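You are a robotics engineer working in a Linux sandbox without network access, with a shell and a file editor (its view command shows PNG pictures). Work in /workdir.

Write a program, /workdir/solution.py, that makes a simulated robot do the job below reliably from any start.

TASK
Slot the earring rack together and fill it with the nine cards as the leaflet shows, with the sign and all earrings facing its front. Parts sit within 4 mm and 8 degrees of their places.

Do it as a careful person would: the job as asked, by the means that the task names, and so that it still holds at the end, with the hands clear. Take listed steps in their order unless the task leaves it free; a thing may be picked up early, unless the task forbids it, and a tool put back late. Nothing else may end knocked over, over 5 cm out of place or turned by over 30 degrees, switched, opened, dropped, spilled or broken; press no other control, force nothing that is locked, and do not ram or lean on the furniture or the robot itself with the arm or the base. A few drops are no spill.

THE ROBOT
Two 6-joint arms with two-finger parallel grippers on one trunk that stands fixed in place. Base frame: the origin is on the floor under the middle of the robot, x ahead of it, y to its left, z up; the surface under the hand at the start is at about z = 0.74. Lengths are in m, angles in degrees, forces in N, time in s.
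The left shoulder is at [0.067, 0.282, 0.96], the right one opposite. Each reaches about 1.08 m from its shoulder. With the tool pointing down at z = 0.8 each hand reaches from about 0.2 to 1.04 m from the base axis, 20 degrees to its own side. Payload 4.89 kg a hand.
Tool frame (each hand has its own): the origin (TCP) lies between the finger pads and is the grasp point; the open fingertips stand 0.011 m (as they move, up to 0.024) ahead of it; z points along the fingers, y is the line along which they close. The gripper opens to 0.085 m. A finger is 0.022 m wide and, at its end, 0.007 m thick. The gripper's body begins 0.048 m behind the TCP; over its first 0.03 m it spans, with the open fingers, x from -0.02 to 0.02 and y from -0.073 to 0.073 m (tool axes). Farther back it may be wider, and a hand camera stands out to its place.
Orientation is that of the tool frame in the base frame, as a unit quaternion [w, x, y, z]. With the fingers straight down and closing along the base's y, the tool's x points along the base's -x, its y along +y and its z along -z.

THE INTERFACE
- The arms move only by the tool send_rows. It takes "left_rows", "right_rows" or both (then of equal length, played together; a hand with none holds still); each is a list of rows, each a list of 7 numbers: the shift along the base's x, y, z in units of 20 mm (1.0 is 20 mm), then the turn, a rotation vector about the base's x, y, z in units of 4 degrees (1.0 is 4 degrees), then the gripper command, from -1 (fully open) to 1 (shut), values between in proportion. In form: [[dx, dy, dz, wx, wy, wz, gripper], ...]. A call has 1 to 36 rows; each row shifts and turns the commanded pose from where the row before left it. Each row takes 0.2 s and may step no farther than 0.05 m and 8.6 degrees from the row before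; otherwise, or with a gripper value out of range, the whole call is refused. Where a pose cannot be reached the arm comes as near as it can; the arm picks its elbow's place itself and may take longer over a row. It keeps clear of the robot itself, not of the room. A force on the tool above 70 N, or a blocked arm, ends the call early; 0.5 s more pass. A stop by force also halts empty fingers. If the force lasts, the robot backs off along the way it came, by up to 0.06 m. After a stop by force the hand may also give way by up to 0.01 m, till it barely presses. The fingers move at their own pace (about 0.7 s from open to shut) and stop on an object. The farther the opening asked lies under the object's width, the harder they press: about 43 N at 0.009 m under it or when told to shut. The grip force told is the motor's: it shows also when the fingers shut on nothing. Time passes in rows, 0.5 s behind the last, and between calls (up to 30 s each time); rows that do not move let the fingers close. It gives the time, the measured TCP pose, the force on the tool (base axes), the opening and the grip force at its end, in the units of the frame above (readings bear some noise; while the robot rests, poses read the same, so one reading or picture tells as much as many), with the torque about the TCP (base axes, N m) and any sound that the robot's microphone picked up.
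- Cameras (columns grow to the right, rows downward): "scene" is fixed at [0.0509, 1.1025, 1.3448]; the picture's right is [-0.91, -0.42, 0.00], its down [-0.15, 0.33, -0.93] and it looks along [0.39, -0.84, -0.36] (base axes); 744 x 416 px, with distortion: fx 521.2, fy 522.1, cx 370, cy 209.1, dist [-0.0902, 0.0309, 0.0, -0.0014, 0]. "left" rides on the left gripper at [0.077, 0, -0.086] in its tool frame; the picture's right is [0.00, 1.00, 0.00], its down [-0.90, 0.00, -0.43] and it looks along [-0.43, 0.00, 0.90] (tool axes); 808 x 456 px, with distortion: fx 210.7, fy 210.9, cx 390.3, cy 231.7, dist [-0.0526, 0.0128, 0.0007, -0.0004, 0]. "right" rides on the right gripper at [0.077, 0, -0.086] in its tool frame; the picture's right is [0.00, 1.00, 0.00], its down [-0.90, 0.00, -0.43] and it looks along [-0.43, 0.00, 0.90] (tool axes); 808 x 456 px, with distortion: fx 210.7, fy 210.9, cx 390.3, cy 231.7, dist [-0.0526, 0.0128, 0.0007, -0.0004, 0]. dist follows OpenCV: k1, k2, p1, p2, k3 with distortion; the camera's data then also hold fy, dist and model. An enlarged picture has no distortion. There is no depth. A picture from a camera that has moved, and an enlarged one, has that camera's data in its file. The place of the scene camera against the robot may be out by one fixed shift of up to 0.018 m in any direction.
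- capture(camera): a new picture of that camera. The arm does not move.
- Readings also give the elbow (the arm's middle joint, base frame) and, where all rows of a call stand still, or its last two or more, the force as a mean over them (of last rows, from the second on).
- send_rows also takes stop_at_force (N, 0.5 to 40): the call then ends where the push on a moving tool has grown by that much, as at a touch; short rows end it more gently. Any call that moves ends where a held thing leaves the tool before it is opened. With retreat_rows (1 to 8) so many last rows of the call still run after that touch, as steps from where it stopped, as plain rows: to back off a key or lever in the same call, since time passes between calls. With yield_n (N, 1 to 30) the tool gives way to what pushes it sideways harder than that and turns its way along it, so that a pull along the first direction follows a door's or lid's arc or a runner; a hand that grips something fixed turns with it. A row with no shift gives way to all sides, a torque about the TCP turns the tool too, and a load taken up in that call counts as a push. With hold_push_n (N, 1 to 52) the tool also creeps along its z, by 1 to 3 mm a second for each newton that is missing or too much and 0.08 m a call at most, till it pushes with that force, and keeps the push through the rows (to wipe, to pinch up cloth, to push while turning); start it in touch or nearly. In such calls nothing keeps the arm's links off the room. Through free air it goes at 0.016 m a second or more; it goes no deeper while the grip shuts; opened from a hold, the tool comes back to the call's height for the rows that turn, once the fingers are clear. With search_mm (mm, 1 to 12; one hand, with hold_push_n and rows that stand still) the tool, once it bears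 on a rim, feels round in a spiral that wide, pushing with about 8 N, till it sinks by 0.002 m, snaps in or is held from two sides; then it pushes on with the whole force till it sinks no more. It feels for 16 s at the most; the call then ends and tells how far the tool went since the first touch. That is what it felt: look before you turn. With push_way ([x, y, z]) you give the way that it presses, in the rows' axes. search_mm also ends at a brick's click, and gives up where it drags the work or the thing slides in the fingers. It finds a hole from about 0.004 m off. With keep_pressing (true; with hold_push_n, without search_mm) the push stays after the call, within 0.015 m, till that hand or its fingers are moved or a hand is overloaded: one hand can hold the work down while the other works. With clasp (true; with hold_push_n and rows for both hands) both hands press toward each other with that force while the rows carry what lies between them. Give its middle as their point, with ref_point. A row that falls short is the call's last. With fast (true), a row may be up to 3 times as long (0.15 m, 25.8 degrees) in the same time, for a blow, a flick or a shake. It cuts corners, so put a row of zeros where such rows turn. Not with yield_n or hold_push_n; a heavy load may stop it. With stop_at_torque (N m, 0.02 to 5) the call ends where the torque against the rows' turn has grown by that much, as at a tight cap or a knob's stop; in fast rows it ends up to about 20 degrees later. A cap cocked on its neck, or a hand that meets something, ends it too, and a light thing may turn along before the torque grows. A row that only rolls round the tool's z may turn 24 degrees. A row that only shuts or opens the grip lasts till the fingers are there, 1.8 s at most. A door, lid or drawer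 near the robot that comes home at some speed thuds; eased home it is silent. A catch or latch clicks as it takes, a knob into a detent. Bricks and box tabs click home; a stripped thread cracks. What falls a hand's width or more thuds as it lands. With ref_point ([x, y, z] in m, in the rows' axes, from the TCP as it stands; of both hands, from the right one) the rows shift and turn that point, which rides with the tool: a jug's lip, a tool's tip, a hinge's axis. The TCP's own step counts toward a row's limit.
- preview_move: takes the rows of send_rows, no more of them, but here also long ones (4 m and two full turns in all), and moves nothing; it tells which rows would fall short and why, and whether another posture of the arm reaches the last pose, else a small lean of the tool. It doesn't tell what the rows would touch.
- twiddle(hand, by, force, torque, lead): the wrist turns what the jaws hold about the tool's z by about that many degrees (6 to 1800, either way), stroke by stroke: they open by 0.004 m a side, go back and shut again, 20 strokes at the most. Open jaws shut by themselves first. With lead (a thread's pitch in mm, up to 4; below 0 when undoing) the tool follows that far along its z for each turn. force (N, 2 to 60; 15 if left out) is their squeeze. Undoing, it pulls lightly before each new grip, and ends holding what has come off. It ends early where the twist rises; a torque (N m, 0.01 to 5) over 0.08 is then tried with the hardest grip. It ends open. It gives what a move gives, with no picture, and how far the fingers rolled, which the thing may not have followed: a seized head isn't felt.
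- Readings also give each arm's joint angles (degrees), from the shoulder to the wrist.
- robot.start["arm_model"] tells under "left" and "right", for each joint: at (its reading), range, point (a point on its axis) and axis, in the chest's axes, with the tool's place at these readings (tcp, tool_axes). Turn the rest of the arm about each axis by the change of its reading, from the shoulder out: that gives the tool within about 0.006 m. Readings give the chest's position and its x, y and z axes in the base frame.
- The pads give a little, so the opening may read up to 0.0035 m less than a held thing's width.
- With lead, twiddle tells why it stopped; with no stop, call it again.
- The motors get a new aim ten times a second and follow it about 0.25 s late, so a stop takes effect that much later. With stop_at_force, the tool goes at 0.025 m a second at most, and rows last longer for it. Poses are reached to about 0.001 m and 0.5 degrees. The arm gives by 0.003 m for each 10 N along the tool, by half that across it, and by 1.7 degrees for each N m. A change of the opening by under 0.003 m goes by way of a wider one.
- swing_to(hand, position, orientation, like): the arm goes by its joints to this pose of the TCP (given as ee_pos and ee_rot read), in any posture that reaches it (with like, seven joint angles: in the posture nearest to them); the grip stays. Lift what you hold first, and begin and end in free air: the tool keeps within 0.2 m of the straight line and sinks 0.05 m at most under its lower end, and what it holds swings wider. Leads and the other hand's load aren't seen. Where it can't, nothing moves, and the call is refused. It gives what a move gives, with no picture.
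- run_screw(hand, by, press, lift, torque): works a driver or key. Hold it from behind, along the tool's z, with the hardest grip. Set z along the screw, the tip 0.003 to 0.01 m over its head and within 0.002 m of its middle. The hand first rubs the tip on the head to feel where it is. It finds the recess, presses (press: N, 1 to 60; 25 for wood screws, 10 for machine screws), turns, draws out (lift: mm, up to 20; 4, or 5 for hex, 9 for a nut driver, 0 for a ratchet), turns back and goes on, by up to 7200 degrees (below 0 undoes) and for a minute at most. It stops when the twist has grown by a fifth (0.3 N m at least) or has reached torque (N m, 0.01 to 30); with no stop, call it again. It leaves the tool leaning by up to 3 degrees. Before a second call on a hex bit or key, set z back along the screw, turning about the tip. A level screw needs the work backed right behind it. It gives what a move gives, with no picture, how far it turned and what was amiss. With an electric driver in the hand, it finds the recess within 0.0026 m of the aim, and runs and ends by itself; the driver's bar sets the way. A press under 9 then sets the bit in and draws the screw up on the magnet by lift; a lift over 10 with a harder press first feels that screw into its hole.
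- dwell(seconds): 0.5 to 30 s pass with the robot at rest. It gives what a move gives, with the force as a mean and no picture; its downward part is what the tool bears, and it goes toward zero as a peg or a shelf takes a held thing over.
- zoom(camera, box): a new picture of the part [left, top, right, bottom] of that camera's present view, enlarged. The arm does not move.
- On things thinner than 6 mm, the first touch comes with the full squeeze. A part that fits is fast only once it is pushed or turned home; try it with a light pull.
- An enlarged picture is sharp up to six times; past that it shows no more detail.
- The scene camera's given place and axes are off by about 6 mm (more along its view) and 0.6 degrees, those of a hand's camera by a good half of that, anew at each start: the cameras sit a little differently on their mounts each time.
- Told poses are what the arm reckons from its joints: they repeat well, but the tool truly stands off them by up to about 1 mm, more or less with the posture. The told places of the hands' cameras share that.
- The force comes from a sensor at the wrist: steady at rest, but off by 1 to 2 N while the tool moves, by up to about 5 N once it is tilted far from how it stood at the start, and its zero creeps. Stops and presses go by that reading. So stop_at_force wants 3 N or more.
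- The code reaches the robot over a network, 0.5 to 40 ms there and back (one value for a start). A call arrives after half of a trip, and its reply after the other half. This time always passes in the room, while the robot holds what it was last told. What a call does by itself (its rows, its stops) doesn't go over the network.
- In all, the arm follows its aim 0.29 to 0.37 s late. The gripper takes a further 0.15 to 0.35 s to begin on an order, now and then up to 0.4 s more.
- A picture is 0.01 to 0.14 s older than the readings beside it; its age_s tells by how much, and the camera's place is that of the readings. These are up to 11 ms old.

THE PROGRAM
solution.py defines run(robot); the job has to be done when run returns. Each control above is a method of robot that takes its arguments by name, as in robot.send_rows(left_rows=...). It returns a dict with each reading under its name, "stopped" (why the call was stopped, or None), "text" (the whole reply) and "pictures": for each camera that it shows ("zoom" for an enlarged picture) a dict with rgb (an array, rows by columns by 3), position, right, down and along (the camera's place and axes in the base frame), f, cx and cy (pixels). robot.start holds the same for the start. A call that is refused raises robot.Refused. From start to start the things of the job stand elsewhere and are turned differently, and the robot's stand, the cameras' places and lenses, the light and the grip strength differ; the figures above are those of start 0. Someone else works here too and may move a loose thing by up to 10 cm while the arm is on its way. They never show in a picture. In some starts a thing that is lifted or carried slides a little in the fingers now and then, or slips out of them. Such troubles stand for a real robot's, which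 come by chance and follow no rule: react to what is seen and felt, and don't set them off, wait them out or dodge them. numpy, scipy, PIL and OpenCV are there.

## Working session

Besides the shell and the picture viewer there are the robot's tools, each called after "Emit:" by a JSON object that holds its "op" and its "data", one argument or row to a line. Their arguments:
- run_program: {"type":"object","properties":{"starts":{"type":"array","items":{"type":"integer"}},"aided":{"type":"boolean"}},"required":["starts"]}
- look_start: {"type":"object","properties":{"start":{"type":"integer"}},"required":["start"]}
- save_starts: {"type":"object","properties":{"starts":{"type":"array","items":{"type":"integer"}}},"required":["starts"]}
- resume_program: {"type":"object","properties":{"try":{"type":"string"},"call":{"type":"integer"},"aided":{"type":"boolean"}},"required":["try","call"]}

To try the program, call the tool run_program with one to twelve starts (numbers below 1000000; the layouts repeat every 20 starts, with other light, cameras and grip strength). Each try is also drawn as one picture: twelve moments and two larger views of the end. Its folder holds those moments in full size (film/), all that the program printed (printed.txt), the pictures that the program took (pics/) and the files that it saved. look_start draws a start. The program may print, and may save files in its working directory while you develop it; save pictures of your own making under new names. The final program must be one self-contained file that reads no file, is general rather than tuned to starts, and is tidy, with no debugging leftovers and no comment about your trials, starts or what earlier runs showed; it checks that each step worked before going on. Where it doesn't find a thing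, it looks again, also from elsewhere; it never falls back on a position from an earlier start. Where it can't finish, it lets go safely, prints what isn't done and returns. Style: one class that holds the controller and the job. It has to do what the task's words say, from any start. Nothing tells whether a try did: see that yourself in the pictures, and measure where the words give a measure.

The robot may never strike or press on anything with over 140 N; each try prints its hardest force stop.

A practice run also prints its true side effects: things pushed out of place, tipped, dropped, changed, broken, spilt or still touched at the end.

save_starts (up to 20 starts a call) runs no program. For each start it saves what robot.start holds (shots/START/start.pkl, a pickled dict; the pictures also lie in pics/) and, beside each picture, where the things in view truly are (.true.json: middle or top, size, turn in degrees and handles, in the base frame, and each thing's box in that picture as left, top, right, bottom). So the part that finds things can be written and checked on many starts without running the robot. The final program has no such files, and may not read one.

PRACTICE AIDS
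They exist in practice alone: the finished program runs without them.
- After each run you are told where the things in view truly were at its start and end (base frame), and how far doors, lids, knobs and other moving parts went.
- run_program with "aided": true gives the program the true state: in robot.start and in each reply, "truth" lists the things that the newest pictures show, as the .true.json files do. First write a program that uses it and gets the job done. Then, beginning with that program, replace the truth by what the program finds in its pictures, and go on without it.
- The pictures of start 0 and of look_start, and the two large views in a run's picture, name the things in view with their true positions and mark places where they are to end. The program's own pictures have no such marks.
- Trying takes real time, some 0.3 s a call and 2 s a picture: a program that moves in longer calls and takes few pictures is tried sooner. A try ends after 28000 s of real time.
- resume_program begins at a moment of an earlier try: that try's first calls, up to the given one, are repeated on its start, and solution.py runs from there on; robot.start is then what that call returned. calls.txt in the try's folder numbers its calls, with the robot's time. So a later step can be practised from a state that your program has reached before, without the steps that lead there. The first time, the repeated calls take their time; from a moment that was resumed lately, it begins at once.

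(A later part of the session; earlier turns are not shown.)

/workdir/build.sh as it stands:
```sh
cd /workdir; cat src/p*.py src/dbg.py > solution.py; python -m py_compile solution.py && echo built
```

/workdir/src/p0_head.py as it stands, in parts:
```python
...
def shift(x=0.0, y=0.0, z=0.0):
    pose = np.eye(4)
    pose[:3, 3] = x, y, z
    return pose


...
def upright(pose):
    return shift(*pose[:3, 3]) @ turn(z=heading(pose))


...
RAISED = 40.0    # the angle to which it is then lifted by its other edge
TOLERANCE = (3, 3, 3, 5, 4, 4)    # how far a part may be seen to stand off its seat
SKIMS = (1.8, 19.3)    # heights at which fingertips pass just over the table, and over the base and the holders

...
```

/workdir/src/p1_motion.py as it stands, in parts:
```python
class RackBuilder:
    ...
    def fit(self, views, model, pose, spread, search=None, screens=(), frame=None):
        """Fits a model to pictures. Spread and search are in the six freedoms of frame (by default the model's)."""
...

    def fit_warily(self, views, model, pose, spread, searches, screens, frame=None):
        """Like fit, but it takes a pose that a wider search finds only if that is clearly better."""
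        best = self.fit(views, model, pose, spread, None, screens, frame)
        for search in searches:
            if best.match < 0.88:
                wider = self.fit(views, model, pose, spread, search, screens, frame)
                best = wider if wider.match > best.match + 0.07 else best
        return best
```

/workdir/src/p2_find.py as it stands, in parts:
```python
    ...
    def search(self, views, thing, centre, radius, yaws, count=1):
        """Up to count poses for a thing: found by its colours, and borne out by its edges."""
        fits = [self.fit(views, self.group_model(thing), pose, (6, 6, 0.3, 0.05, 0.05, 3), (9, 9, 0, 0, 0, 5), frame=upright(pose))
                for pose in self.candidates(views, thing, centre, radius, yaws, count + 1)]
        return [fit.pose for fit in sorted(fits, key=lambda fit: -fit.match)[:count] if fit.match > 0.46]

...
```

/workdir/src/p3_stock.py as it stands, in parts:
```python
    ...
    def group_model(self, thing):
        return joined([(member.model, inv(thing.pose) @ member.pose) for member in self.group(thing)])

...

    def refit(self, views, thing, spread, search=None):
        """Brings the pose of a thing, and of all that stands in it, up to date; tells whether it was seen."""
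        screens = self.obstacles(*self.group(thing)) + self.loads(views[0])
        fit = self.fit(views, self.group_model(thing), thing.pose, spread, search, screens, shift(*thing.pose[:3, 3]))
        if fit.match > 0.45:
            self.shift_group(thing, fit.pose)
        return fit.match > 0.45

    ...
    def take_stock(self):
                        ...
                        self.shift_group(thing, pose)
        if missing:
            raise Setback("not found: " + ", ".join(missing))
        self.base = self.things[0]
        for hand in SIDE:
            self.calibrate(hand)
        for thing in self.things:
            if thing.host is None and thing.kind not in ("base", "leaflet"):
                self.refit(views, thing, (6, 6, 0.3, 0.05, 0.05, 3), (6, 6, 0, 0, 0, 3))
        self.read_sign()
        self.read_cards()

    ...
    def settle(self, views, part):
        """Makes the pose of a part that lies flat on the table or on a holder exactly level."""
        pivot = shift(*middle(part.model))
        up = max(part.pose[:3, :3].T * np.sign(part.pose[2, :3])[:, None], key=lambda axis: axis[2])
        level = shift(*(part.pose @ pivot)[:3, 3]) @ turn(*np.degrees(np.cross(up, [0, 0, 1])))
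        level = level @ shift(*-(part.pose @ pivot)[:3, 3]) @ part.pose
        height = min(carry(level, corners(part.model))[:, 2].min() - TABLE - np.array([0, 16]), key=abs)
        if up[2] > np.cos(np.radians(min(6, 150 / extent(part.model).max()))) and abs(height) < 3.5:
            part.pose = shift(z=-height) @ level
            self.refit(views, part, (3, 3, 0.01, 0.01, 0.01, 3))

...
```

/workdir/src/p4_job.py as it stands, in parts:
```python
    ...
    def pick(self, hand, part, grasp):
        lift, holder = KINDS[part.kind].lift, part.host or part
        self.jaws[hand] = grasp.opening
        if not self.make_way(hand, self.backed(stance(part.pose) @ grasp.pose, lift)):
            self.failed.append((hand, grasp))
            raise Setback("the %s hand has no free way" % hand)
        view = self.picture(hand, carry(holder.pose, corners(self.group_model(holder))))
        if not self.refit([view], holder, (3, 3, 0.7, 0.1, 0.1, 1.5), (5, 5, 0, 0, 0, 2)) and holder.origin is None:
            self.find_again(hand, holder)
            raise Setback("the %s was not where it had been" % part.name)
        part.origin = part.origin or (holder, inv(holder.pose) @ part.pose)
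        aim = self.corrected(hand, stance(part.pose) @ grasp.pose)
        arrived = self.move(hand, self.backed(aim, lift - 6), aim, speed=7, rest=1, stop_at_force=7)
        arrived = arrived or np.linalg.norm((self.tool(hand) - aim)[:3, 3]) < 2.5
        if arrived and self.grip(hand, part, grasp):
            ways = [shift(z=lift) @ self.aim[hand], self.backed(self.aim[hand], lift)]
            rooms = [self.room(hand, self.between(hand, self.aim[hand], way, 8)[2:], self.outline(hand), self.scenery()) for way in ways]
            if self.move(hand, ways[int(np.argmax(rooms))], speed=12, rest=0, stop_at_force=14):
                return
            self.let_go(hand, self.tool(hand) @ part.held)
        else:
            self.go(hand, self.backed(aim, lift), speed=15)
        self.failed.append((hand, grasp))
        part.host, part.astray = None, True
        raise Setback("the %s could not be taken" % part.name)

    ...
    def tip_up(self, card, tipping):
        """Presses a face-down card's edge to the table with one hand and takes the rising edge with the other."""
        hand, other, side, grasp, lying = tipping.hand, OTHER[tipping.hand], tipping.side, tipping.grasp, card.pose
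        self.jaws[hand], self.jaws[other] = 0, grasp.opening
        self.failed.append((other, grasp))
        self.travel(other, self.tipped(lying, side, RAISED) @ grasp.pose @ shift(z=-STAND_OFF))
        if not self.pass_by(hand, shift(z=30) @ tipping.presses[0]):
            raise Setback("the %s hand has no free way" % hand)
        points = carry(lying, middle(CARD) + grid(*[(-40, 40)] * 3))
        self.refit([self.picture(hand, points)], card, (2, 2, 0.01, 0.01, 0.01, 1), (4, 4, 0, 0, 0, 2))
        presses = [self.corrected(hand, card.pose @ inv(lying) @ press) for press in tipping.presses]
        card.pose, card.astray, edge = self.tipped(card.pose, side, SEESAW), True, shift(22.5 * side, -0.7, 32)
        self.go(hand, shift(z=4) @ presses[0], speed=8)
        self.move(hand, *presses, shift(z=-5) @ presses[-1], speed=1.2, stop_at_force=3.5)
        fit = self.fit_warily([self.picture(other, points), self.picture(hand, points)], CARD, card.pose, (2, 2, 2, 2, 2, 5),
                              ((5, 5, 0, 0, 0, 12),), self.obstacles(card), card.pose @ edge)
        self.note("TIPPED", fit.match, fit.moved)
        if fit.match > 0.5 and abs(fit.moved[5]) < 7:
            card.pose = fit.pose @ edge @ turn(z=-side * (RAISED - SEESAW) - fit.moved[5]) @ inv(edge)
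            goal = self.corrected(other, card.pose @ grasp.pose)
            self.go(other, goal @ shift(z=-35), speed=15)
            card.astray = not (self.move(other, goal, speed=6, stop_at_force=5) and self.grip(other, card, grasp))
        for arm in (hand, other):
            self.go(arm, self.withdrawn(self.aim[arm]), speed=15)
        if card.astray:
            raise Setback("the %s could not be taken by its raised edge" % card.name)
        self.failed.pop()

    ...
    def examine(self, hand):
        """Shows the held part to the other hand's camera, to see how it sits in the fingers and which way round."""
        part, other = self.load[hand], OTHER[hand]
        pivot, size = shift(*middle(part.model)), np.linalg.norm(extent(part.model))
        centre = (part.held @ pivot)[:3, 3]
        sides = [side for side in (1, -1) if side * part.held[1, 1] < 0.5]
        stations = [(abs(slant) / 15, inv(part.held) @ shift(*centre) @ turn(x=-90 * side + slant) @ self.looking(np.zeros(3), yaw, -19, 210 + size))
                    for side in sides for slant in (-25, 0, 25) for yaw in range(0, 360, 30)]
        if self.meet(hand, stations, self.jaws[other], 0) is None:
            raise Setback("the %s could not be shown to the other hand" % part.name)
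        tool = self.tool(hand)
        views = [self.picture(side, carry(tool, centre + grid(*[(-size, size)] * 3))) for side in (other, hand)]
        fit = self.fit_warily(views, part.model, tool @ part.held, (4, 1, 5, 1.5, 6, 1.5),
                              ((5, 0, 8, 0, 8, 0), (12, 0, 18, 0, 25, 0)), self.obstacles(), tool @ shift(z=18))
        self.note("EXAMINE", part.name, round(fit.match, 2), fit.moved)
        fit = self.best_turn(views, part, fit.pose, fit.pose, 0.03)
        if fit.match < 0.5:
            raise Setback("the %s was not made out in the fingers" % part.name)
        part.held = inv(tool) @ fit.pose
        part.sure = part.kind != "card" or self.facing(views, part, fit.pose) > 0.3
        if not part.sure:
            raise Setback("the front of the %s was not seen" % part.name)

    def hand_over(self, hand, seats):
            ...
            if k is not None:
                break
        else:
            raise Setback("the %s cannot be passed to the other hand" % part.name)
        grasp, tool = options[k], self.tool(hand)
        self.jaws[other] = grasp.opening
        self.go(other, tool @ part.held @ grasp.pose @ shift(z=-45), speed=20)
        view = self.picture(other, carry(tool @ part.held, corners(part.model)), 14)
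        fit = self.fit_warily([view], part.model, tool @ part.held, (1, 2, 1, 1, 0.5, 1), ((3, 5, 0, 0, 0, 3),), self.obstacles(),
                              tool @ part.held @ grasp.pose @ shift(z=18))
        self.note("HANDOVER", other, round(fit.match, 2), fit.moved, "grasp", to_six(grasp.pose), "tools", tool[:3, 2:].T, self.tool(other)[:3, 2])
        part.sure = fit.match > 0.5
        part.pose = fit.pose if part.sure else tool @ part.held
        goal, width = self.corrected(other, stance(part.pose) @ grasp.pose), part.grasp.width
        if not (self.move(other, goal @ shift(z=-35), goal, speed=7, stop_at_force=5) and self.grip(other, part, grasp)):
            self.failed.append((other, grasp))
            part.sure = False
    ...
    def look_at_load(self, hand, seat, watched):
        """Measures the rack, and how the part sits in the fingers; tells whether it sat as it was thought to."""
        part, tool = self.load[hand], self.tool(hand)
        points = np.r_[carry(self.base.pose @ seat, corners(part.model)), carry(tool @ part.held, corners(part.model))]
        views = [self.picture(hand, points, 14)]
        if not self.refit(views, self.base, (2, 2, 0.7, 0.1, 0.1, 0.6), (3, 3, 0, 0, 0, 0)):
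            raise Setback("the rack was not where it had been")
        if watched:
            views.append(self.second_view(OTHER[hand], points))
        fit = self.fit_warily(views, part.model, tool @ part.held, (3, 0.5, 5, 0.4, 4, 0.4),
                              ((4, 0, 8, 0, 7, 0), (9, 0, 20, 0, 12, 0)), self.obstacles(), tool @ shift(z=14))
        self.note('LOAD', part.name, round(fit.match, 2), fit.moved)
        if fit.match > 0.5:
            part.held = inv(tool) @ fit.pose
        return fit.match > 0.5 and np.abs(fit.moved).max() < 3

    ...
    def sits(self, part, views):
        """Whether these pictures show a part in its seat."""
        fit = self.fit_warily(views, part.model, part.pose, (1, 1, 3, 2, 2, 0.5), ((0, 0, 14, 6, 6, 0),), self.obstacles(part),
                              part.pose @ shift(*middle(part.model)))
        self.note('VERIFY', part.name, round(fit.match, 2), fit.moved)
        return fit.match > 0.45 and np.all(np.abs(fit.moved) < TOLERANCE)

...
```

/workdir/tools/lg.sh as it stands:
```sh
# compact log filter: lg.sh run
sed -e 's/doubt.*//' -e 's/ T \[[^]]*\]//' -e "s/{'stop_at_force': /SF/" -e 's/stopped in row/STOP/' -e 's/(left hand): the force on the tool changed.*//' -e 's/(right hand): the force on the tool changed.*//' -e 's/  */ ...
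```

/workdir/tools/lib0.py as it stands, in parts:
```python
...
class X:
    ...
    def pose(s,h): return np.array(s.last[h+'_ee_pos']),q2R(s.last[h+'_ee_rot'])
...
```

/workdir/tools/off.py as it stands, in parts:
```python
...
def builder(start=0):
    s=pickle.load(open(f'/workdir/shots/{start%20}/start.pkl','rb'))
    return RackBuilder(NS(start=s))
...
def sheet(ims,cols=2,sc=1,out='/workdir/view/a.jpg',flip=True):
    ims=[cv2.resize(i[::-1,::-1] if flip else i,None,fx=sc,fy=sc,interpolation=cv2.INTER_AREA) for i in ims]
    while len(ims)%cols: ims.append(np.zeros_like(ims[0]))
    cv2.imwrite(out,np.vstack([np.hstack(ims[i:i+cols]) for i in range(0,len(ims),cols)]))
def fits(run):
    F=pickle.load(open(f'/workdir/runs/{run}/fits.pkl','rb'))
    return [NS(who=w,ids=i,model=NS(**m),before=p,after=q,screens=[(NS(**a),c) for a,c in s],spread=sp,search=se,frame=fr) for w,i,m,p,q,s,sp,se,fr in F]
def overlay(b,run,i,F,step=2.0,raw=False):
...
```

```bash
cd /workdir && sh tools/lg.sh 026_start118 | grep -B95 -A25 "did not go in" | cut -c1-170 | grep -v "fit "
```

```text
[111 t272] play r 15 SF11} err [-0.7 -0.32 -9. 0. -0. -0. ] F [0.2 -0.1 0.8] w18.7/22.1 STOP 11 
[111 t272] pressed [0.46 0.41 5.39 0.1 -0.14 0.06]
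[112 t275] play r 15 SF11} err [-0.75 -0.74 -9. 0. -0. -0. ] F [0. 0. 1.1] w18.7/22.1 STOP 11 
[112 t275] pressed [1.02 0.48 5.39 0.1 -0.14 0.06]
[114 t275] LOAD rail 0.6 [0.65 -0.22 0.14 -0.02 -0.09 0.03]
[115 t277] play r 4 SF5} err [-0.19 -0.08 -0.17 -0.12 -0.28 0.04] F [-0.1 0.2 -1. ] w18.7/22.1 
[117 t277] LOAD rail 0.55 [-0.06 0.06 0.34 0.07 0.08 -0.03]
[118 t279] play r 4 SF6} err [-0.45 -0.57 -0.08 -0.12 -0.31 0.02] F [0.3 0.4 -0.9] w18.7/22.1 
[118 t279] error [0.45 -0.5 9.5 0.06 -0.17 0.01]
[119 t281] play r 10 SF6} err [-0.57 -0.6 -9.58 -0.12 -0.31 0.02] F [-0.6 0.2 1.4] w18.7/22.1 STOP 7 
[119 t281] pressed [1.59 0.03 5. 0.06 -0.17 0.01]
[120 t284] play r 15 SF11} err [-0.31 -0.65 -9. 0.11 0.04 -0. ] F [0. 0.2 1. ] w18.7/22.1 STOP 12 
[120 t284] pressed [1.7 0.13 5. -0.05 -0.14 0.01]
[121 t287] play r 15 SF11} err [-0.6 -0.78 -8.99 -0. -0. 0. ] F [-0.2 0.1 0.9] w18.7/22.1 STOP 11 
[121 t287] pressed [2.12 0.18 5. -0.05 -0.14 0.01]
[123 t287] LOAD rail 0.6 [-0.47 0.18 -0.57 0.01 -0.12 0.1 ]
[124 t289] play r 4 SF5} err [-0.75 0.28 -0.5 0.05 -0.26 0.09] F [-0.5 0.8 -0.9] w18.7/22.1 
[126 t289] LOAD rail 0.57 [0.18 -0.11 0.54 0. 0.08 -0.01]
[127 t291] play r 4 SF6} err [-0.37 0.3 -0.33 0.05 -0.31 0.11] F [0. 0.8 0. ] w18.7/22.1 
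[127 t291] error [0.09 0.15 9.58 -0.02 -0.18 -0.07]
[128 t293] play r 10 SF6} err [-0.25 0.46 -9.63 0.05 -0.31 0.11] F [-0.4 0.4 1.3] w18.7/22.1 STOP 7 
[128 t293] pressed [-1. -0.14 4.88 -0.02 -0.18 -0.07]
[129 t296] play r 14 SF11} err [-0.01 -0.53 -8.4 -0. -0. 0. ] F [-0.5 -0.1 1.6] w18.7/22.1 STOP 12 
[129 t296] pressed [-0.44 -0.07 4.88 -0.02 -0.18 -0.07]
[130 t299] play r 14 SF11} err [-0.09 -0.59 -8.4 -0. -0. 0. ] F [-0.4 0.3 0.8] w18.7/22.1 STOP 11 
[130 t299] pressed [0.2 -0.06 4.88 -0.02 -0.18 -0.07]
[132 t299] LOAD rail 0.61 [0.15 0.21 -0.47 -0.02 -0.15 -0.08]
[133 t301] play r 4 SF5} err [0.25 0.45 -0.1 0.01 -0.3 0.01] F [0.1 1. -0.9] w18.7/22.1 
[135 t301] LOAD rail 0.58 [0.01 -0.09 0.49 0.02 0.12 0.06]
[136 t303] play r 4 SF6} err [0.7 0.2 -0.04 0.02 -0.35 0.05] F [-0.2 0.8 -0.6] w18.7/22.1 
[136 t303] error [-0.47 -0.04 9.49 -0.02 -0.2 -0.04]
[137 t305] play r 10 SF6} err [0.58 0.03 -9.24 -0.09 -0.38 0.05] F [-0.9 0.2 0.5] w18.7/22.1 STOP 7 
[137 t305] pressed [-1.29 0.41 4.69 0.09 -0.23 -0.04]
[138 t308] play r 14 SF11} err [-0.02 -0.52 -8.4 0.11 0.04 -0. ] F [0.2 0.1 1.4] w18.7/22.1 STOP 10 
[138 t308] pressed [-0.75 0.42 4.69 -0.02 -0.2 -0.04]
[139 t310] play r 14 SF11} err [-0.39 -0.7 -8.6 -0. -0. 0. ] F [0.1 -0.3 0.8] w18.7/22.1 STOP 11 
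[139 t310] pressed [0.19 0.32 4.89 -0.02 -0.2 -0.04]
[141 t310] LOAD rail 0.6 [-0.52 -0.13 -0.09 -0.03 0.05 0.04]
[142 t313] play r 4 SF5} err [-0.67 0.25 0.84 -0.02 -0.1 0.05] F [-0.6 0.3 -0.9] w18.7/22.1 
[144 t313] LOAD rail 0.57 [0.63 -0.03 -0.5 0.04 -0.02 -0.09]
[145 t315] play r 4 SF6} err [-0.49 0.03 -0.08 -0.11 -0.22 -0.02] F [-0.7 1.3 -0.1] w18.7/22.1 
[145 t315] error [0.24 -0.04 10. 0.1 -0.17 0.04]
[146 t317] play r 10 SF6} err [-0.78 -0.12 -9.48 -0. -0.18 -0.02] F [-0.3 0.6 0.6] w18.7/22.1 STOP 7 
[146 t317] pressed [1.52 -0.69 5.4 -0.01 -0.13 0.04]
[147 t319] play r 15 SF11} err [-0.21 -0.47 -9. -0. -0. 0. ] F [-0.3 0.6 1.5] w18.7/22.1 STOP 10 
[147 t319] pressed [1.55 -0.33 5.4 -0.01 -0.13 0.04]
[148 t322] play r 15 SF11} err [-0.73 -0.62 -9. -0. -0. 0. ] F [-0.3 0.5 0.9] w18.7/22.1 STOP 12 
[148 t322] pressed [2.09 -0.12 5.4 -0.01 -0.13 0.04]
[150 t322] LOAD rail 0.6 [-0.23 0.04 0.46 -0.03 -0.11 0.05]
[151 t325] play r 5 err [-0.04 0.13 0.59 0.03 -0.25 0.12] F [-0.5 0.6 -1.2] w18.7/22.1 
[151 t325] SETBACK the rail did not go in
[153 t334] play r 38 err [-0.29 -0. -0.09 -0.09 -0.22 -0.1 ] F [-1.8 -0.5 -1.1] w18.7/22.1 
[154 t338] play l 16 err [0.27 0.12 0.45 -0.16 -0.1 -0.01] F [1.5 -0.1 -1.1] w18.7/22.1 
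[156 t338] EXAMINE rail 0.76 [-14.96 0.26 0.36 -1.47 0.32 0.3 ]
[156 t338] TURNS [0.14 0.14 0.33 0.45 -0.05 0.23 0.17 -0.11] [0.68 0.68 0.76 0.76 0.29 0.71 0.71 0.29]
[157 t346] play l 31 err [-0.25 0.15 0.03 -0.11 0. 0.11] F [0.3 -0.2 -0.2] w18.7/22.1 
[159 t355] play r 38 err [-0.16 0.04 0.82 -0.02 -0.13 0.18] F [-0.5 0.9 -0.6] w18.7/22.1 
[160 t360] play l 18 err [0.54 0.92 -0.37 0.08 0.19 0.39] F [1.2 -0.2 -0.4] w18.7/22.1 
[162 t362] play r 5 SF5} err [-0.64 -0.29 0.76 0.07 -0.18 0.26] F [0. 0.4 -0.6] w18.7/22.1 
[164 t362] LOAD rail 0.94 [0.07 0.13 -0.64 0.58 -0.08 -0.19]
[165 t364] play r 4 SF6} err [-0.08 0.23 0.47 -0.21 -0.12 0.06] F [-0.3 0.5 -0.4] w18.7/22.1 
```

```bash
cd /workdir && sh tools/lg.sh 026_start118 | awk '/PICK rail/{n++} n==1' | head -42 | cut -c1-170; grep -h "LOAD" runs/026_*/log.txt | awk '{for(i=1;i<=NF;i++) if($i ~ /^[01]\.[0-9]+$/){print $(i-1),int($i*10)/10; break}}' | sort | uniq -c
```

```text
[84 t216] PICK rail [468.26 -387.4 739.99] right tip [0. 0. 7.] z [0. 0. -1.] w 22 world z [0. -0. -1.]
[86 t221] fit refit v [31] m0.47 moved [-0.44 -1.19 -0.04 0. -0. 0.01]
[87 t224] play r 12 SF7} err [-0.08 -0.19 0.4 0.11 0.04 0.49] F [0.1 0.5 0.7] w18.7/41.5 
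[88 t226] play r 1 err [-0.08 -0.19 0.4 0.21 0.09 0.34] F [-0.6 0.8 2.2] w18.7/22.1 
[89 t228] play r 6 SF14} err [0.06 0.09 0.8 0.11 0.04 0.49] F [-0.5 0.4 -1.2] w18.7/22.1 
[90 t230] play l 2 SF10} err [-0.24 -0.11 0.27 -0. 0. 0. ] F [0.2 0.5 -0.1] w18.7/22.1 
[92 t240] play l 41 err [0.9 -0.13 -0.17 -0.23 0. -0.23] F [0.3 0.6 -0.3] w18.7/22.1 
[93 t246] play r 24 err [-0.18 0.18 0.63 0.03 0.31 0.26] F [-0.5 0.4 -0.7] w18.7/22.1 
[94 t250] play l 18 err [0.13 -0.6 0.61 0.11 0.12 0.11] F [0.9 0.2 -0.2] w18.7/22.1 
[95 t250] fit refit v [32] m0.89 moved [0.02 0.38 0.86 0.1 0.04 0.14]
[96 t252] play r 5 SF5} err [-0.69 0.22 0.54 0.06 0.26 0.04] F [0. 0.4 -0.5] w18.7/22.1 
[97 t252] fit refit v [33] m0.87 moved [-0.25 0.04 -0.12 0.04 -0.01 -0.01]
[98 t252] fit second_view v [34] m0.92 moved [0.86 -1.15 -0.58 -0.08 -0.16 -0.04]
[98 t252] fit fit_warily v [33, 34] m0.58 moved [0.51 0.1 -0.87 -0.14 -0.12 -0.07]
[98 t252] fit fit_warily v [33, 34] m0.58 moved [0.51 0.1 -0.87 -0.14 -0.12 -0.07]
[98 t252] fit fit_warily v [33, 34] m0.58 moved [0.56 0.09 -0.86 -0.13 -0.11 -0.06]
[98 t252] LOAD rail 0.58 [0.51 0.1 -0.87 -0.14 -0.12 -0.07]
[99 t254] play r 4 SF6} err [-0.37 0.36 0.89 -0.04 0.14 0.37] F [0. 0.2 -0.1] w18.7/22.1 
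[99 t254] error [0.02 0.2 9.2 0.08 -0.15 -0.22]
[100 t256] play r 10 SF6} err [-0.41 0.5 -9.61 0.11 0.07 0.37] F [-0.4 0.5 1.6] w18.7/22.1 STOP 7 
[100 t256] pressed [0.05 0.26 5.7 -0.06 -0.22 -0.22]
[101 t259] play r 16 SF11} err [-0.87 0.14 -9.6 0. 0. 0. ] F [0.4 -0.1 1.2] w18.7/22.1 STOP 11 
[101 t259] pressed [0.13 0.69 5.69 -0.06 -0.22 -0.22]
[102 t262] play r 16 SF11} err [-1.36 -0.36 -9.89 0. 0. 0. ] F [-0.2 0.1 0.7] w18.7/22.1 STOP 11 
[102 t262] pressed [0.71 0.63 6. -0.06 -0.22 -0.22]
[103 t262] fit refit v [35] m0.88 moved [-0.21 0.33 0.07 -0.13 -0.08 0.17]
[104 t262] fit second_view v [36] m0.87 moved [1.01 -0.85 -0.52 -0.03 -0.13 0. ]
[104 t262] fit fit_warily v [35, 36] m0.59 moved [0.21 -0.23 0.31 -0.11 -0.03 -0.11]
[104 t262] fit fit_warily v [35, 36] m0.59 moved [0.21 -0.23 0.31 -0.11 -0.03 -0.11]
[104 t262] fit fit_warily v [35, 36] m0.52 moved [2.43 -0.22 0.29 -0.09 -0.03 -0.12]
[104 t262] LOAD rail 0.59 [0.21 -0.23 0.31 -0.11 -0.03 -0.11]
[105 t264] play r 4 SF5} err [-0. -0.38 0.55 -0.02 -0.07 0.02] F [-0.1 0.7 -1.1] w18.7/22.1 
[106 t264] fit refit v [37] m0.91 moved [0.09 0.07 -0.09 -0.03 -0.07 -0.03]
[107 t264] fit second_view v [38] m0.89 moved [0.74 -1.01 -0.56 0. -0.12 -0.01]
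[107 t264] fit fit_warily v [37, 38] m0.59 moved [-0.43 0.09 -0.12 0.05 0.05 -0.06]
[107 t264] fit fit_warily v [37, 38] m0.59 moved [-0.43 0.09 -0.12 0.05 0.05 -0.06]
[107 t264] fit fit_warily v [37, 38] m0.59 moved [-0.43 0.09 -0.12 0.05 0.05 -0.06]
[107 t264] LOAD rail 0.59 [-0.43 0.09 -0.12 0.05 0.05 -0.06]
[108 t266] play r 4 SF6} err [-0.88 -0.35 -0.11 0.03 0.12 -0.05] F [-0.5 0.4 0.4] w18.7/22.1 
[108 t266] error [0.79 -0.18 9.89 -0.04 0.15 0.06]
[109 t268] play r 3 SF6} err [-0.38 -0.33 0.19 -0.02 0.05 -0.08] F [-0.7 0.5 -0.4] w18.7/22.1 
[109 t268] error [-0.07 -0.05 8.39 0.03 0.01 0.06]
      2 card 0.5
      6 card 0.6
     28 card 0.7
     52 card 0.8
     27 card 0.9
      4 panel 0.8
     22 panel 0.9
      7 rail 0.5
      5 rail 0.6
      4 rail 0.8
     32 rail 0.9
      3 sign 0.7
      2 sign 0.8
      6 sign 0.9
      1 sign 1
```

```bash
cd /workdir/tools && ls; cat raw.py; sed -n 1,60p off.py
```

```text
cases.py
drops.py
ev.sh
first.py
hunts.py
leaf.py
lg.sh
lib0.py
mk_rest.py
mk_resume.py
mont.py
off.py
ov.py
overview.py
raw.py
reach.py
rect.py
rest.pkl
t2.py
t8.py
t_arm.py
t_cal.py
t_cal2.py
t_col.py
t_crop.py
t_dbg.py
t_dim.py
t_drop.py
t_edge.py
t_face.py
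t_find.py
t_front.py
t_hold.py
t_hunt.py
t_hunt2.py
t_last.py
t_leaf.py
t_mask.py
t_moved.py
t_plan.py
t_push.py
t_resc.py
t_rest.py
t_room.py
t_tint.py
t_tip.py
t_tray.py
t_wall.py
t_way.py
th.py
from off import *
ims=[]
for a in sys.argv[3:]:
    run,i=a.split(':'); d=pickle.load(open(f'/workdir/runs/{run}/v{int(i):03d}.pkl','rb')); im=cv2.imdecode(d[1]['rgb'],1)[::-1,::-1,::-1].copy()
    cv2.putText(im,a,(5,25),0,0.7,(255,255,255),2); ims.append(im)
sheet(ims,int(sys.argv[1]),float(sys.argv[2]),flip=False)
import glob,pickle,json,sys,re,time
import numpy as np, cv2
src=''.join(open(f).read() for f in sorted(glob.glob('/workdir/src/p*.py')))
exec(compile(src,'core','exec'))
np.set_printoptions(precision=2,suppress=True,linewidth=170)
from types import SimpleNamespace as NS
def builder(start=0):
    s=pickle.load(open(f'/workdir/shots/{start%20}/start.pkl','rb'))
    return RackBuilder(NS(start=s))
def load(b,run,i,mount=False):
    d=pickle.load(open(f'/workdir/runs/{run}/v{i:03d}.pkl','rb'))
    hand,pic,opening,m=d[:4]
    pic['rgb']=cv2.imdecode(pic['rgb'],1)
    if mount: b.mount.update(m)
    if not isinstance(opening,dict): opening={hand:(b.camera_pose(pic)@inv(CAMERA),opening)}
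    v=b.prepared(hand,pic,opening); v.id=i; v.state=d[4] if len(d)>4 else None
    return v
def truth(i,name):
    T={}
    for c in ('scene','left','right'):
        for t in json.load(open(f'/workdir/shots/{i%20}/pics/000_{c}.true.json'))['things']:
            T[(t['name'],tuple(t['centre']))]=t
    out=[]
    for t in T.values():
        if name in t['name']:
            z=746 if 'base' in name else t['foot_top_z'][0]*1000
            out.append(shift(t['centre'][0]*1000,t['centre'][1]*1000,z)@turn(z=t['yaw']))
    return out
def draw(b,v,items,im=None,screens=(),step=2.0):
    im=v.rgb[:,:,::-1].copy() if im is None else im
    for k,(model,pose) in enumerate(items):
        ends=carry(pose,model.edges[:,:2]); eye=b.eye(v)[:3,3]
        facing=np.einsum("ikj,ij->ik", model.edges[:, 2:] @ pose[:3, :3].T, unit(eye - ends.mean(axis=1)))
        P=np.concatenate([np.linspace(a,c,max(3,int(np.linalg.norm(a-c)/step))) for a,c in ends[facing.max(1)>0.02]])
        P=P[b.in_sight(v,P,[*items,*screens])]
        for u in b.project(v,P)[0]:
            cv2.circle(im,(int(u[0]*16),int(u[1]*16)),10,[(0,0,255),(0,255,0),(255,0,255),(0,255,255)][k%4],-1,cv2.LINE_AA,4)
    return im
def sheet(ims,cols=2,sc=1,out='/workdir/view/a.jpg',flip=True):
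    ims=[cv2.resize(i[::-1,::-1] if flip else i,None,fx=sc,fy=sc,interpolation=cv2.INTER_AREA) for i in ims]
    while len(ims)%cols: ims.append(np.zeros_like(ims[0]))
    cv2.imwrite(out,np.vstack([np.hstack(ims[i:i+cols]) for i in range(0,len(ims),cols)]))
def fits(run):
    F=pickle.load(open(f'/workdir/runs/{run}/fits.pkl','rb'))
    return [NS(who=w,ids=i,model=NS(**m),before=p,after=q,screens=[(NS(**a),c) for a,c in s],spread=sp,search=se,frame=fr) for w,i,m,p,q,s,sp,se,fr in F]
def overlay(b,run,i,F,step=2.0,raw=False):
    v=load(b,run,i,True); im=v.rgb[:,:,::-1].copy()
    if not raw:
        for k,f in enumerate([f for f in F if i in f.ids and len(f.ids)<3]):
            if f.who=='second_view':
                if f.after is not None: v.told=f.before@inv(f.after)@v.told
                continue
            ends=carry(f.after,f.model.edges[:,:2]); eye=b.eye(v)[:3,3]
            facing=np.einsum("ikj,ij->ik", f.model.edges[:, 2:] @ f.after[:3, :3].T, unit(eye - ends.mean(axis=1)))
            P=np.concatenate([np.linspace(a,c,max(3,int(np.linalg.norm(a-c)/step))) for a,c in ends[facing.max(1)>0.02]])
            P=P[b.in_sight(v,P,[(f.model,f.after),*f.screens])]
            for u in b.project(v,P)[0]:
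                cv2.circle(im,(int(u[0]*16),int(u[1]*16)),10,[(0,0,255),(0,255,0),(255,0,255),(0,255,255)][k%4],-1,cv2.LINE_AA,4)
    return im
def restore(run,i=None):
```

```bash
cd /workdir/tools && cat > /tmp/q.py <<'E'
import sys; sys.path.insert(0,'/workdir/tools')
from off import *
ims=[]
for run,i in (('026_start119',57),('026_start116',60),('026_start101',50)):
    b=builder(int(run[-3:])); F=fits(run); ims+= [overlay(b,run,i,F,raw=True),overlay(b,run,i,F,step=1.5)]
sheet(ims,2,0.85)
E
python3 /tmp/q.py
```

```text
(no output)
```

View /workdir/view/a.jpg

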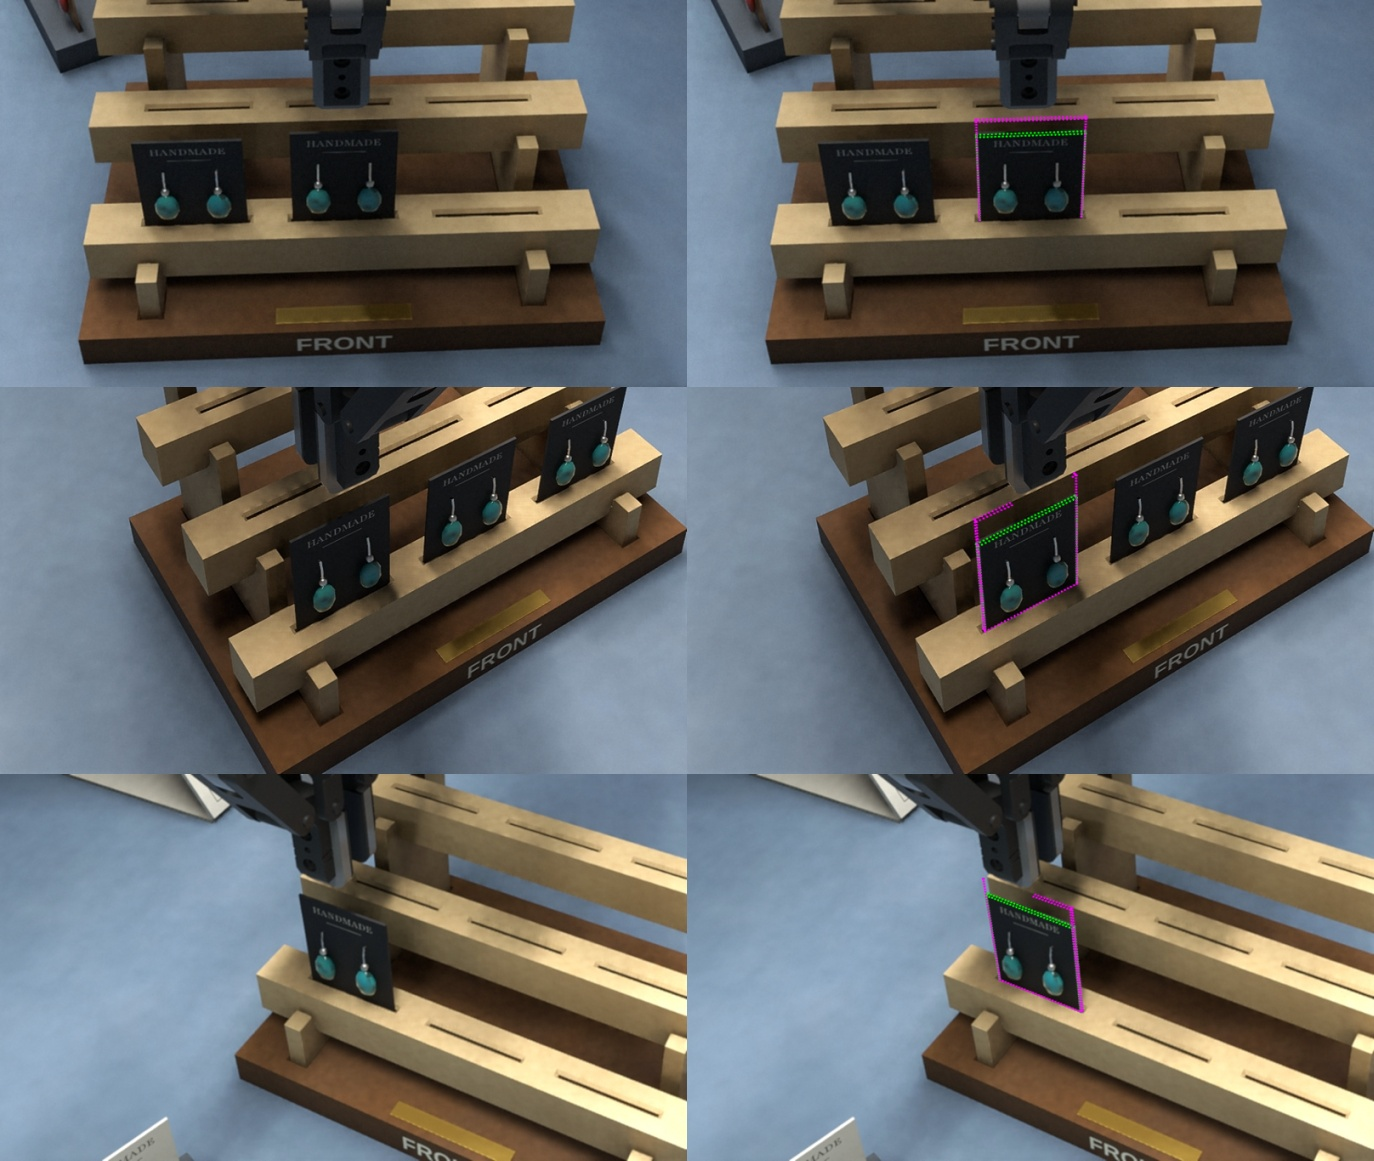

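```bash
cd /workdir && python3 - <<'E'
import re,glob,collections
import numpy as np
D=collections.defaultdict(list)
for f in glob.glob('runs/0[12]*_start*/log.txt'):
    if f[5:8] not in ('015','018','026'): continue
    L=open(f).read().split('\n')
    for i,l in enumerate(L):
        m=re.search(r'PICK (.*?) \[',l)
        if m:
            for l2 in L[i+1:i+25]:
                m2=re.search(r'fit refit .* m([\d.]+) moved (.*)',l2)
                if m2: D[m[1].split()[-1]].append((float(m2[1]),f[5:17],m2[2][:22])); break
for k,v in D.items():
    a=np.array([x[0] for x in v]); print(k,len(a),np.percentile(a,[0,5,25,50,95]).round(2)); print('   ',*sorted(v)[:12],sep='\n    ')
E
sh tools/lg.sh 026_start118 | grep -E "fit (search|refit)" | head -24 | cut -c1-120
```

```text
panel 75 [0.66 0.76 0.8  0.89 0.94]
   
    (0.66, '015_start7/l', '[2.6  2.32 0.38 0.   0')
    (0.71, '015_start14/', '[-0.12 -0.01  0.36 -0.')
    (0.74, '015_start13/', '[-0.62  0.49  0.67 -0.')
    (0.75, '015_start0/l', '[-1.11  0.19  0.73 -0.')
    (0.76, '015_start1/l', '[ 0.02  0.11 -0.06 -0.')
    (0.76, '015_start12/', '[ 0.13 -0.31 -0.27 -0.')
    (0.76, '018_start27/', '[-0.05 -0.17  0.26  0.')
    (0.77, '015_start0/l', '[-0.73  1.    0.1  -0.')
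    (0.78, '015_start3/l', '[-0.73 -0.05  0.7   0.')
    (0.79, '015_start14/', '[ 0.66  0.25 -0.9  -0.')
    (0.79, '015_start2/l', '[-0.74 -0.15  0.32 -0.')
    (0.79, '015_start5/l', '[-0.97  0.45  0.54 -0.')
rail 120 [0.   0.25 0.68 0.75 0.87]
   
    (0.0, '018_start28/', '[-3.26 -1.15  0.01  0.')
    (0.0, '018_start31/', '[ 2.01  0.61 -0.01 -0.')
    (0.03, '015_start5/l', '[-2.86 -0.    0.01 -0.')
    (0.08, '026_start119', '[-4.18 -0.15  0.01  0.')
    (0.09, '018_start21/', '[ 2.14  0.04  0.01 -0.')
    (0.22, '018_start22/', '[ 3.02  3.65  0.06 -0.')
    (0.25, '018_start26/', '[-0.81  0.04  0.   -0.')
    (0.47, '026_start118', '[-0.44 -1.19 -0.04  0.')
    (0.51, '018_start28/', '[ 2.54 -0.29  0.69 -0.')
    (0.56, '018_start30/', '[ 2.28 -0.79  0.44 -0.')
    (0.57, '015_start12/', '[ 0.89 -0.09  0.76 -0.')
    (0.58, '015_start14/', '[-1.2  -0.12  0.68 -0.')
card 278 [0.14 0.81 0.86 0.89 0.96]
   
    (0.14, '015_start2/l', '[-7.12 -1.85 -0.08 -0.')
    (0.42, '015_start0/l', '[-0.81  1.69 -0.07 -0.')
    (0.64, '018_start20/', '[-2.77 -0.33 -0.79  0.')
    (0.68, '015_start2/l', '[ 0.69 -1.79 -0.01  0.')
    (0.74, '026_start113', '[-0.15 -0.12  0.33  0.')
    (0.75, '026_start100', '[ 0.4   0.6   0.65 -0.')
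    (0.76, '015_start1/l', '[ 0.34 -0.64  0.7  -0.')
    (0.78, '015_start0/l', '[-1.17  0.64 -0.62 -0.')
    (0.79, '026_start103', '[ 0.27  0.03 -0.04 -0.')
    (0.8, '018_start30/', '[ 0.02  0.28 -0.15 -0.')
    (0.81, '015_start12/', '[-0.25 -0.38  0.02 -0.')
    (0.81, '015_start14/', '[-2.28 -0.15 -0.77 -0.')
sign 28 [0.66 0.67 0.95 0.98 1.  ]
   
    (0.66, '018_start20/', '[-1.36  0.63  1.45 -0.')
    (0.67, '015_start0/l', '[ 3.34  2.13  0.07  0.')
    (0.67, '015_start17/', '[ 2.88 -1.57  0.23 -0.')
    (0.79, '026_start100', '[-0.46 -0.29  0.01  0.')
    (0.88, '015_start5/l', '[-0.33 -0.55 -0.05 -0.')
    (0.9, '015_start13/', '[-0.02  3.19  0.43 -0.')
    (0.94, '026_start118', '[-0.26 -0.32  0.11 -0.')
    (0.95, '026_start113', '[ 0.51 -0.28 -0.22 -0.')
    (0.96, '026_start119', '[ 0.24  0.25  0.3   0.')
    (0.97, '015_start12/', '[ 0.02  0.32  0.3  -0.')
    (0.97, '026_start102', '[-0.07  0.08  0.07  0.')
    (0.98, '015_start1/l', '[-0.29  0.34 -0.3   0.')
[18 t42] fit search v [1, 2, 3] m0.63 moved [-4.22 -1.94 0.12 0.01 -0. -1.26]
[18 t42] fit search v [1, 2, 3] m0.89 moved [-3.95 -0.45 0.02 -0. -0. -0.59]
[18 t42] fit search v [1, 2, 3] m0.61 moved [0.93 2.92 0.1 -0. 0. -0.97]
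[18 t42] fit search v [1, 2, 3] m0.63 moved [3.9 -1.68 0.23 -0. -0. 1.64]
[18 t42] fit search v [1, 2, 3] m0.33 moved [9.01 -4.24 0.02 0. 0. 2.8 ]
[18 t42] fit search v [1, 2, 3] m0.58 moved [9.17 -0.36 -0.06 -0.01 -0.01 0.79]
[18 t42] fit search v [1, 2, 3] m0.31 moved [-5.15 -4.2 -0.03 -0. -0. -4.73]
[18 t42] fit search v [1, 2, 3] m0.65 moved [-1.63 -1.17 0.62 0. 0.01 2.09]
[18 t42] fit search v [1, 2, 3] m0.22 moved [-9.99 7.41 0.02 0. -0. 3.37]
[18 t42] fit search v [1, 2, 3] m0.71 moved [-3.89 2.89 0.34 0. -0. -0.18]
[18 t42] fit search v [1, 2, 3] m0.38 moved [-9.24 6.74 0.01 0. -0. -0.51]
[18 t42] fit search v [1, 2, 3] m0.75 moved [-7.89 -0.23 -0.16 -0.01 -0. 1.75]
[18 t42] fit search v [1, 2, 3] m0.32 moved [3.11 6.81 0.1 0. 0. 2.38]
[45 t112] fit refit v [1, 2, 3] m0.74 moved [-1.27 -6.29 -0.03 -0. 0. 0.06]
[45 t112] fit refit v [1, 2, 3] m0.95 moved [2.34 0.15 -0.22 -0. 0.01 0.06]
[45 t112] fit refit v [1, 2, 3] m0.93 moved [6.07 2.44 -0.23 -0.01 -0. 0.1 ]
[45 t112] fit refit v [1, 2, 3] m0.90 moved [3.32 -1.49 0.03 -0.01 -0.01 0.12]
[45 t112] fit refit v [1, 2, 3] m0.94 moved [5.57 2.76 -0.31 -0.01 -0. 0.38]
[45 t112] fit refit v [1, 2, 3] m0.87 moved [2.77 0.83 0.09 0. -0.01 0.05]
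[47 t122] fit refit v [19] m0.82 moved [1.58 -0.18 0.42 0. -0.02 -0.24]
[49 t125] fit refit v [20] m0.70 moved [-0.24 -0.06 0.59 0.03 -0.08 0. ]
[49 t125] fit refit v [20] m0.86 moved [1.61 0.64 0.58 -0. 0.1 0.03]
[51 t131] fit refit v [21] m0.91 moved [0.08 0.21 -0.7 0.07 -0.01 -0.01]
[57 t153] fit refit v [22] m0.99 moved [-0.21 -0.61 0.33 -0.06 0.01 -0.16]
```

```bash
cd /workdir && python3 - <<'E'
def sub(p,a,b,n=1):
    s=open(p).read(); assert s.count(a)==n,(p,a,s.count(a)); open(p,'w').write(s.replace(a,b))
p1='src/p1_motion.py'; s=open(p1).read()
s=s[:s.index('    def fit_warily(')]+'''    def fit_warily(self, views, model, pose, spread, searches, screens, frame):
        """Like fit with the first of these searches, but it takes what a later one finds if that is clearly better."""
        best = self.fit(views, model, pose, spread, searches[0], screens, frame)
        for search in searches[1:]:
            if best.match < 0.88:
                wider = self.fit(views, model, pose, spread, search, screens, frame)
                best = wider if wider.match > best.match + 0.07 else best
        return best

'''
open(p1,'w').write(s)
p3='src/p3_stock.py'; p4='src/p4_job.py'
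sub(p3,'def refit(self, views, thing, spread, search=None):','def refit(self, views, thing, spread, *searches):')
sub(p3,'fit = self.fit(views, self.group_model(thing), thing.pose, spread, search, screens, shift(*thing.pose[:3, 3]))',
       'fit = self.fit_warily(views, self.group_model(thing), thing.pose, spread, searches, screens, upright(thing.pose))')
sub(p3,'self.refit(views, part, (3, 3, 0.01, 0.01, 0.01, 3))','self.refit(views, part, (3, 3, 0.01, 0.01, 0.01, 3), None)')
sub(p3,'self.refit(views, thing, (6, 6, 0.3, 0.05, 0.05, 3), (6, 6, 0, 0, 0, 3))','self.refit(views, thing, (6, 6, 0.3, 0.05, 0.05, 3), (6, 6, 0, 0, 0, 3), LENGTHWISE)')
sub(p4,'if not self.refit([view], holder, (3, 3, 0.7, 0.1, 0.1, 1.5), (5, 5, 0, 0, 0, 2)) and holder.origin is None:',
       'if not self.refit([view], holder, (3, 3, 0.7, 0.1, 0.1, 1.5), (5, 5, 0, 0, 0, 2), LENGTHWISE) and holder.origin is None:')
sub(p4,'((5, 5, 0, 0, 0, 12),)','(None, (5, 5, 0, 0, 0, 12))')
sub(p4,'((5, 0, 8, 0, 8, 0), (12, 0, 18, 0, 25, 0))','(None, (5, 0, 8, 0, 8, 0), (12, 0, 18, 0, 25, 0), LENGTHWISE)')
sub(p4,'((3, 5, 0, 0, 0, 3),)','(None, (3, 5, 0, 0, 0, 3))')
sub(p4,'((4, 0, 8, 0, 7, 0), (9, 0, 20, 0, 12, 0))','(None, (4, 0, 8, 0, 7, 0), (9, 0, 20, 0, 12, 0), LENGTHWISE)')
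sub(p4,'((0, 0, 14, 6, 6, 0),)','(None, (0, 0, 14, 6, 6, 0))')
sub('src/p0_head.py','TOLERANCE = (3, 3, 3, 5, 4, 4)    # how far a part may be seen to stand off its seat\n',
    'TOLERANCE = (3, 3, 4, 5, 4, 4)    # how far a part may be seen to stand off its seat\nLENGTHWISE = (36, 0, 0, 0, 0, 0)    # a search along a part, the way in which its long edges tell nothing\n')
E
sh build.sh; sed -n 60,90p tools/off.py
```

```text
built
def restore(run,i=None):
    b=builder(int(run.split('start')[1]))
    i=i or len(glob.glob(f'/workdir/runs/{run}/v*.pkl'))
    v=load(b,run,i,True); st=v.state
    b.things=[NS(**t,model=MODELS[t['kind']]) for t in st['things']]
    for t in b.things: t.host=None if t.host is None else b.things[t.host]
    for t in b.things:
        if not hasattr(t,'sure'):
            t.sure=True; t.astray=False; t.grasp=None
            if t.origin: t.origin=(t if t.origin[0] is None else next(u for u in b.things if u.kind==t.origin[0].kind),t.origin[1]); t.origin=(t.origin[0],inv(t.origin[0].pose)@t.origin[1])
        else:
            if t.origin: t.origin=(b.things[t.origin[0]],t.origin[1])
            t.grasp=t.grasp and NS(**t.grasp)
    for t in b.things: t.trail=list(getattr(t,'trail',[]))
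    if 'walls' in st: b.corner=corner_shape(*st['walls'])
    b.note=lambda *a:print('   ',*a)
    b.load={h:None if k is None else b.things[k] for h,k in st['load'].items()}
    b.base=b.things[0]; b.table_colour=st['table']; b.aim=dict(v.tools)
    return b,v
def fake(b):
    def play(hand,poses,**o):
        for p in poses:
            d=to_six(inv(b.aim[hand])@p); assert np.linalg.norm(d[:3])<=50 and np.linalg.norm(d[3:])<=8.6,d
            b.aim[hand]=p
        b.now=dict(b.now,stopped=None); return True
    b.play=play; b.tool=lambda h:b.aim[h]; b.aim={h:b.parking(h) for h in SIDE}
    b.opening=lambda h:max(b.jaws[h],1.4); b.holds=lambda h,g:True
    b.picture=lambda *a:None; b.refit=lambda *a:True
    b.fit_warily=lambda v,m,pose,*a:NS(pose=pose,match=1.0,moved=np.zeros(6)); b.best_turn=lambda v,p,pose,f,t:NS(pose=pose,match=1.0); b.facing=lambda *a:1
    b.second_view=lambda *a:None
    def place(hand,part,seat): print('    PLACE',hand); b.take_seat(part,seat); b.load[hand]=None
```

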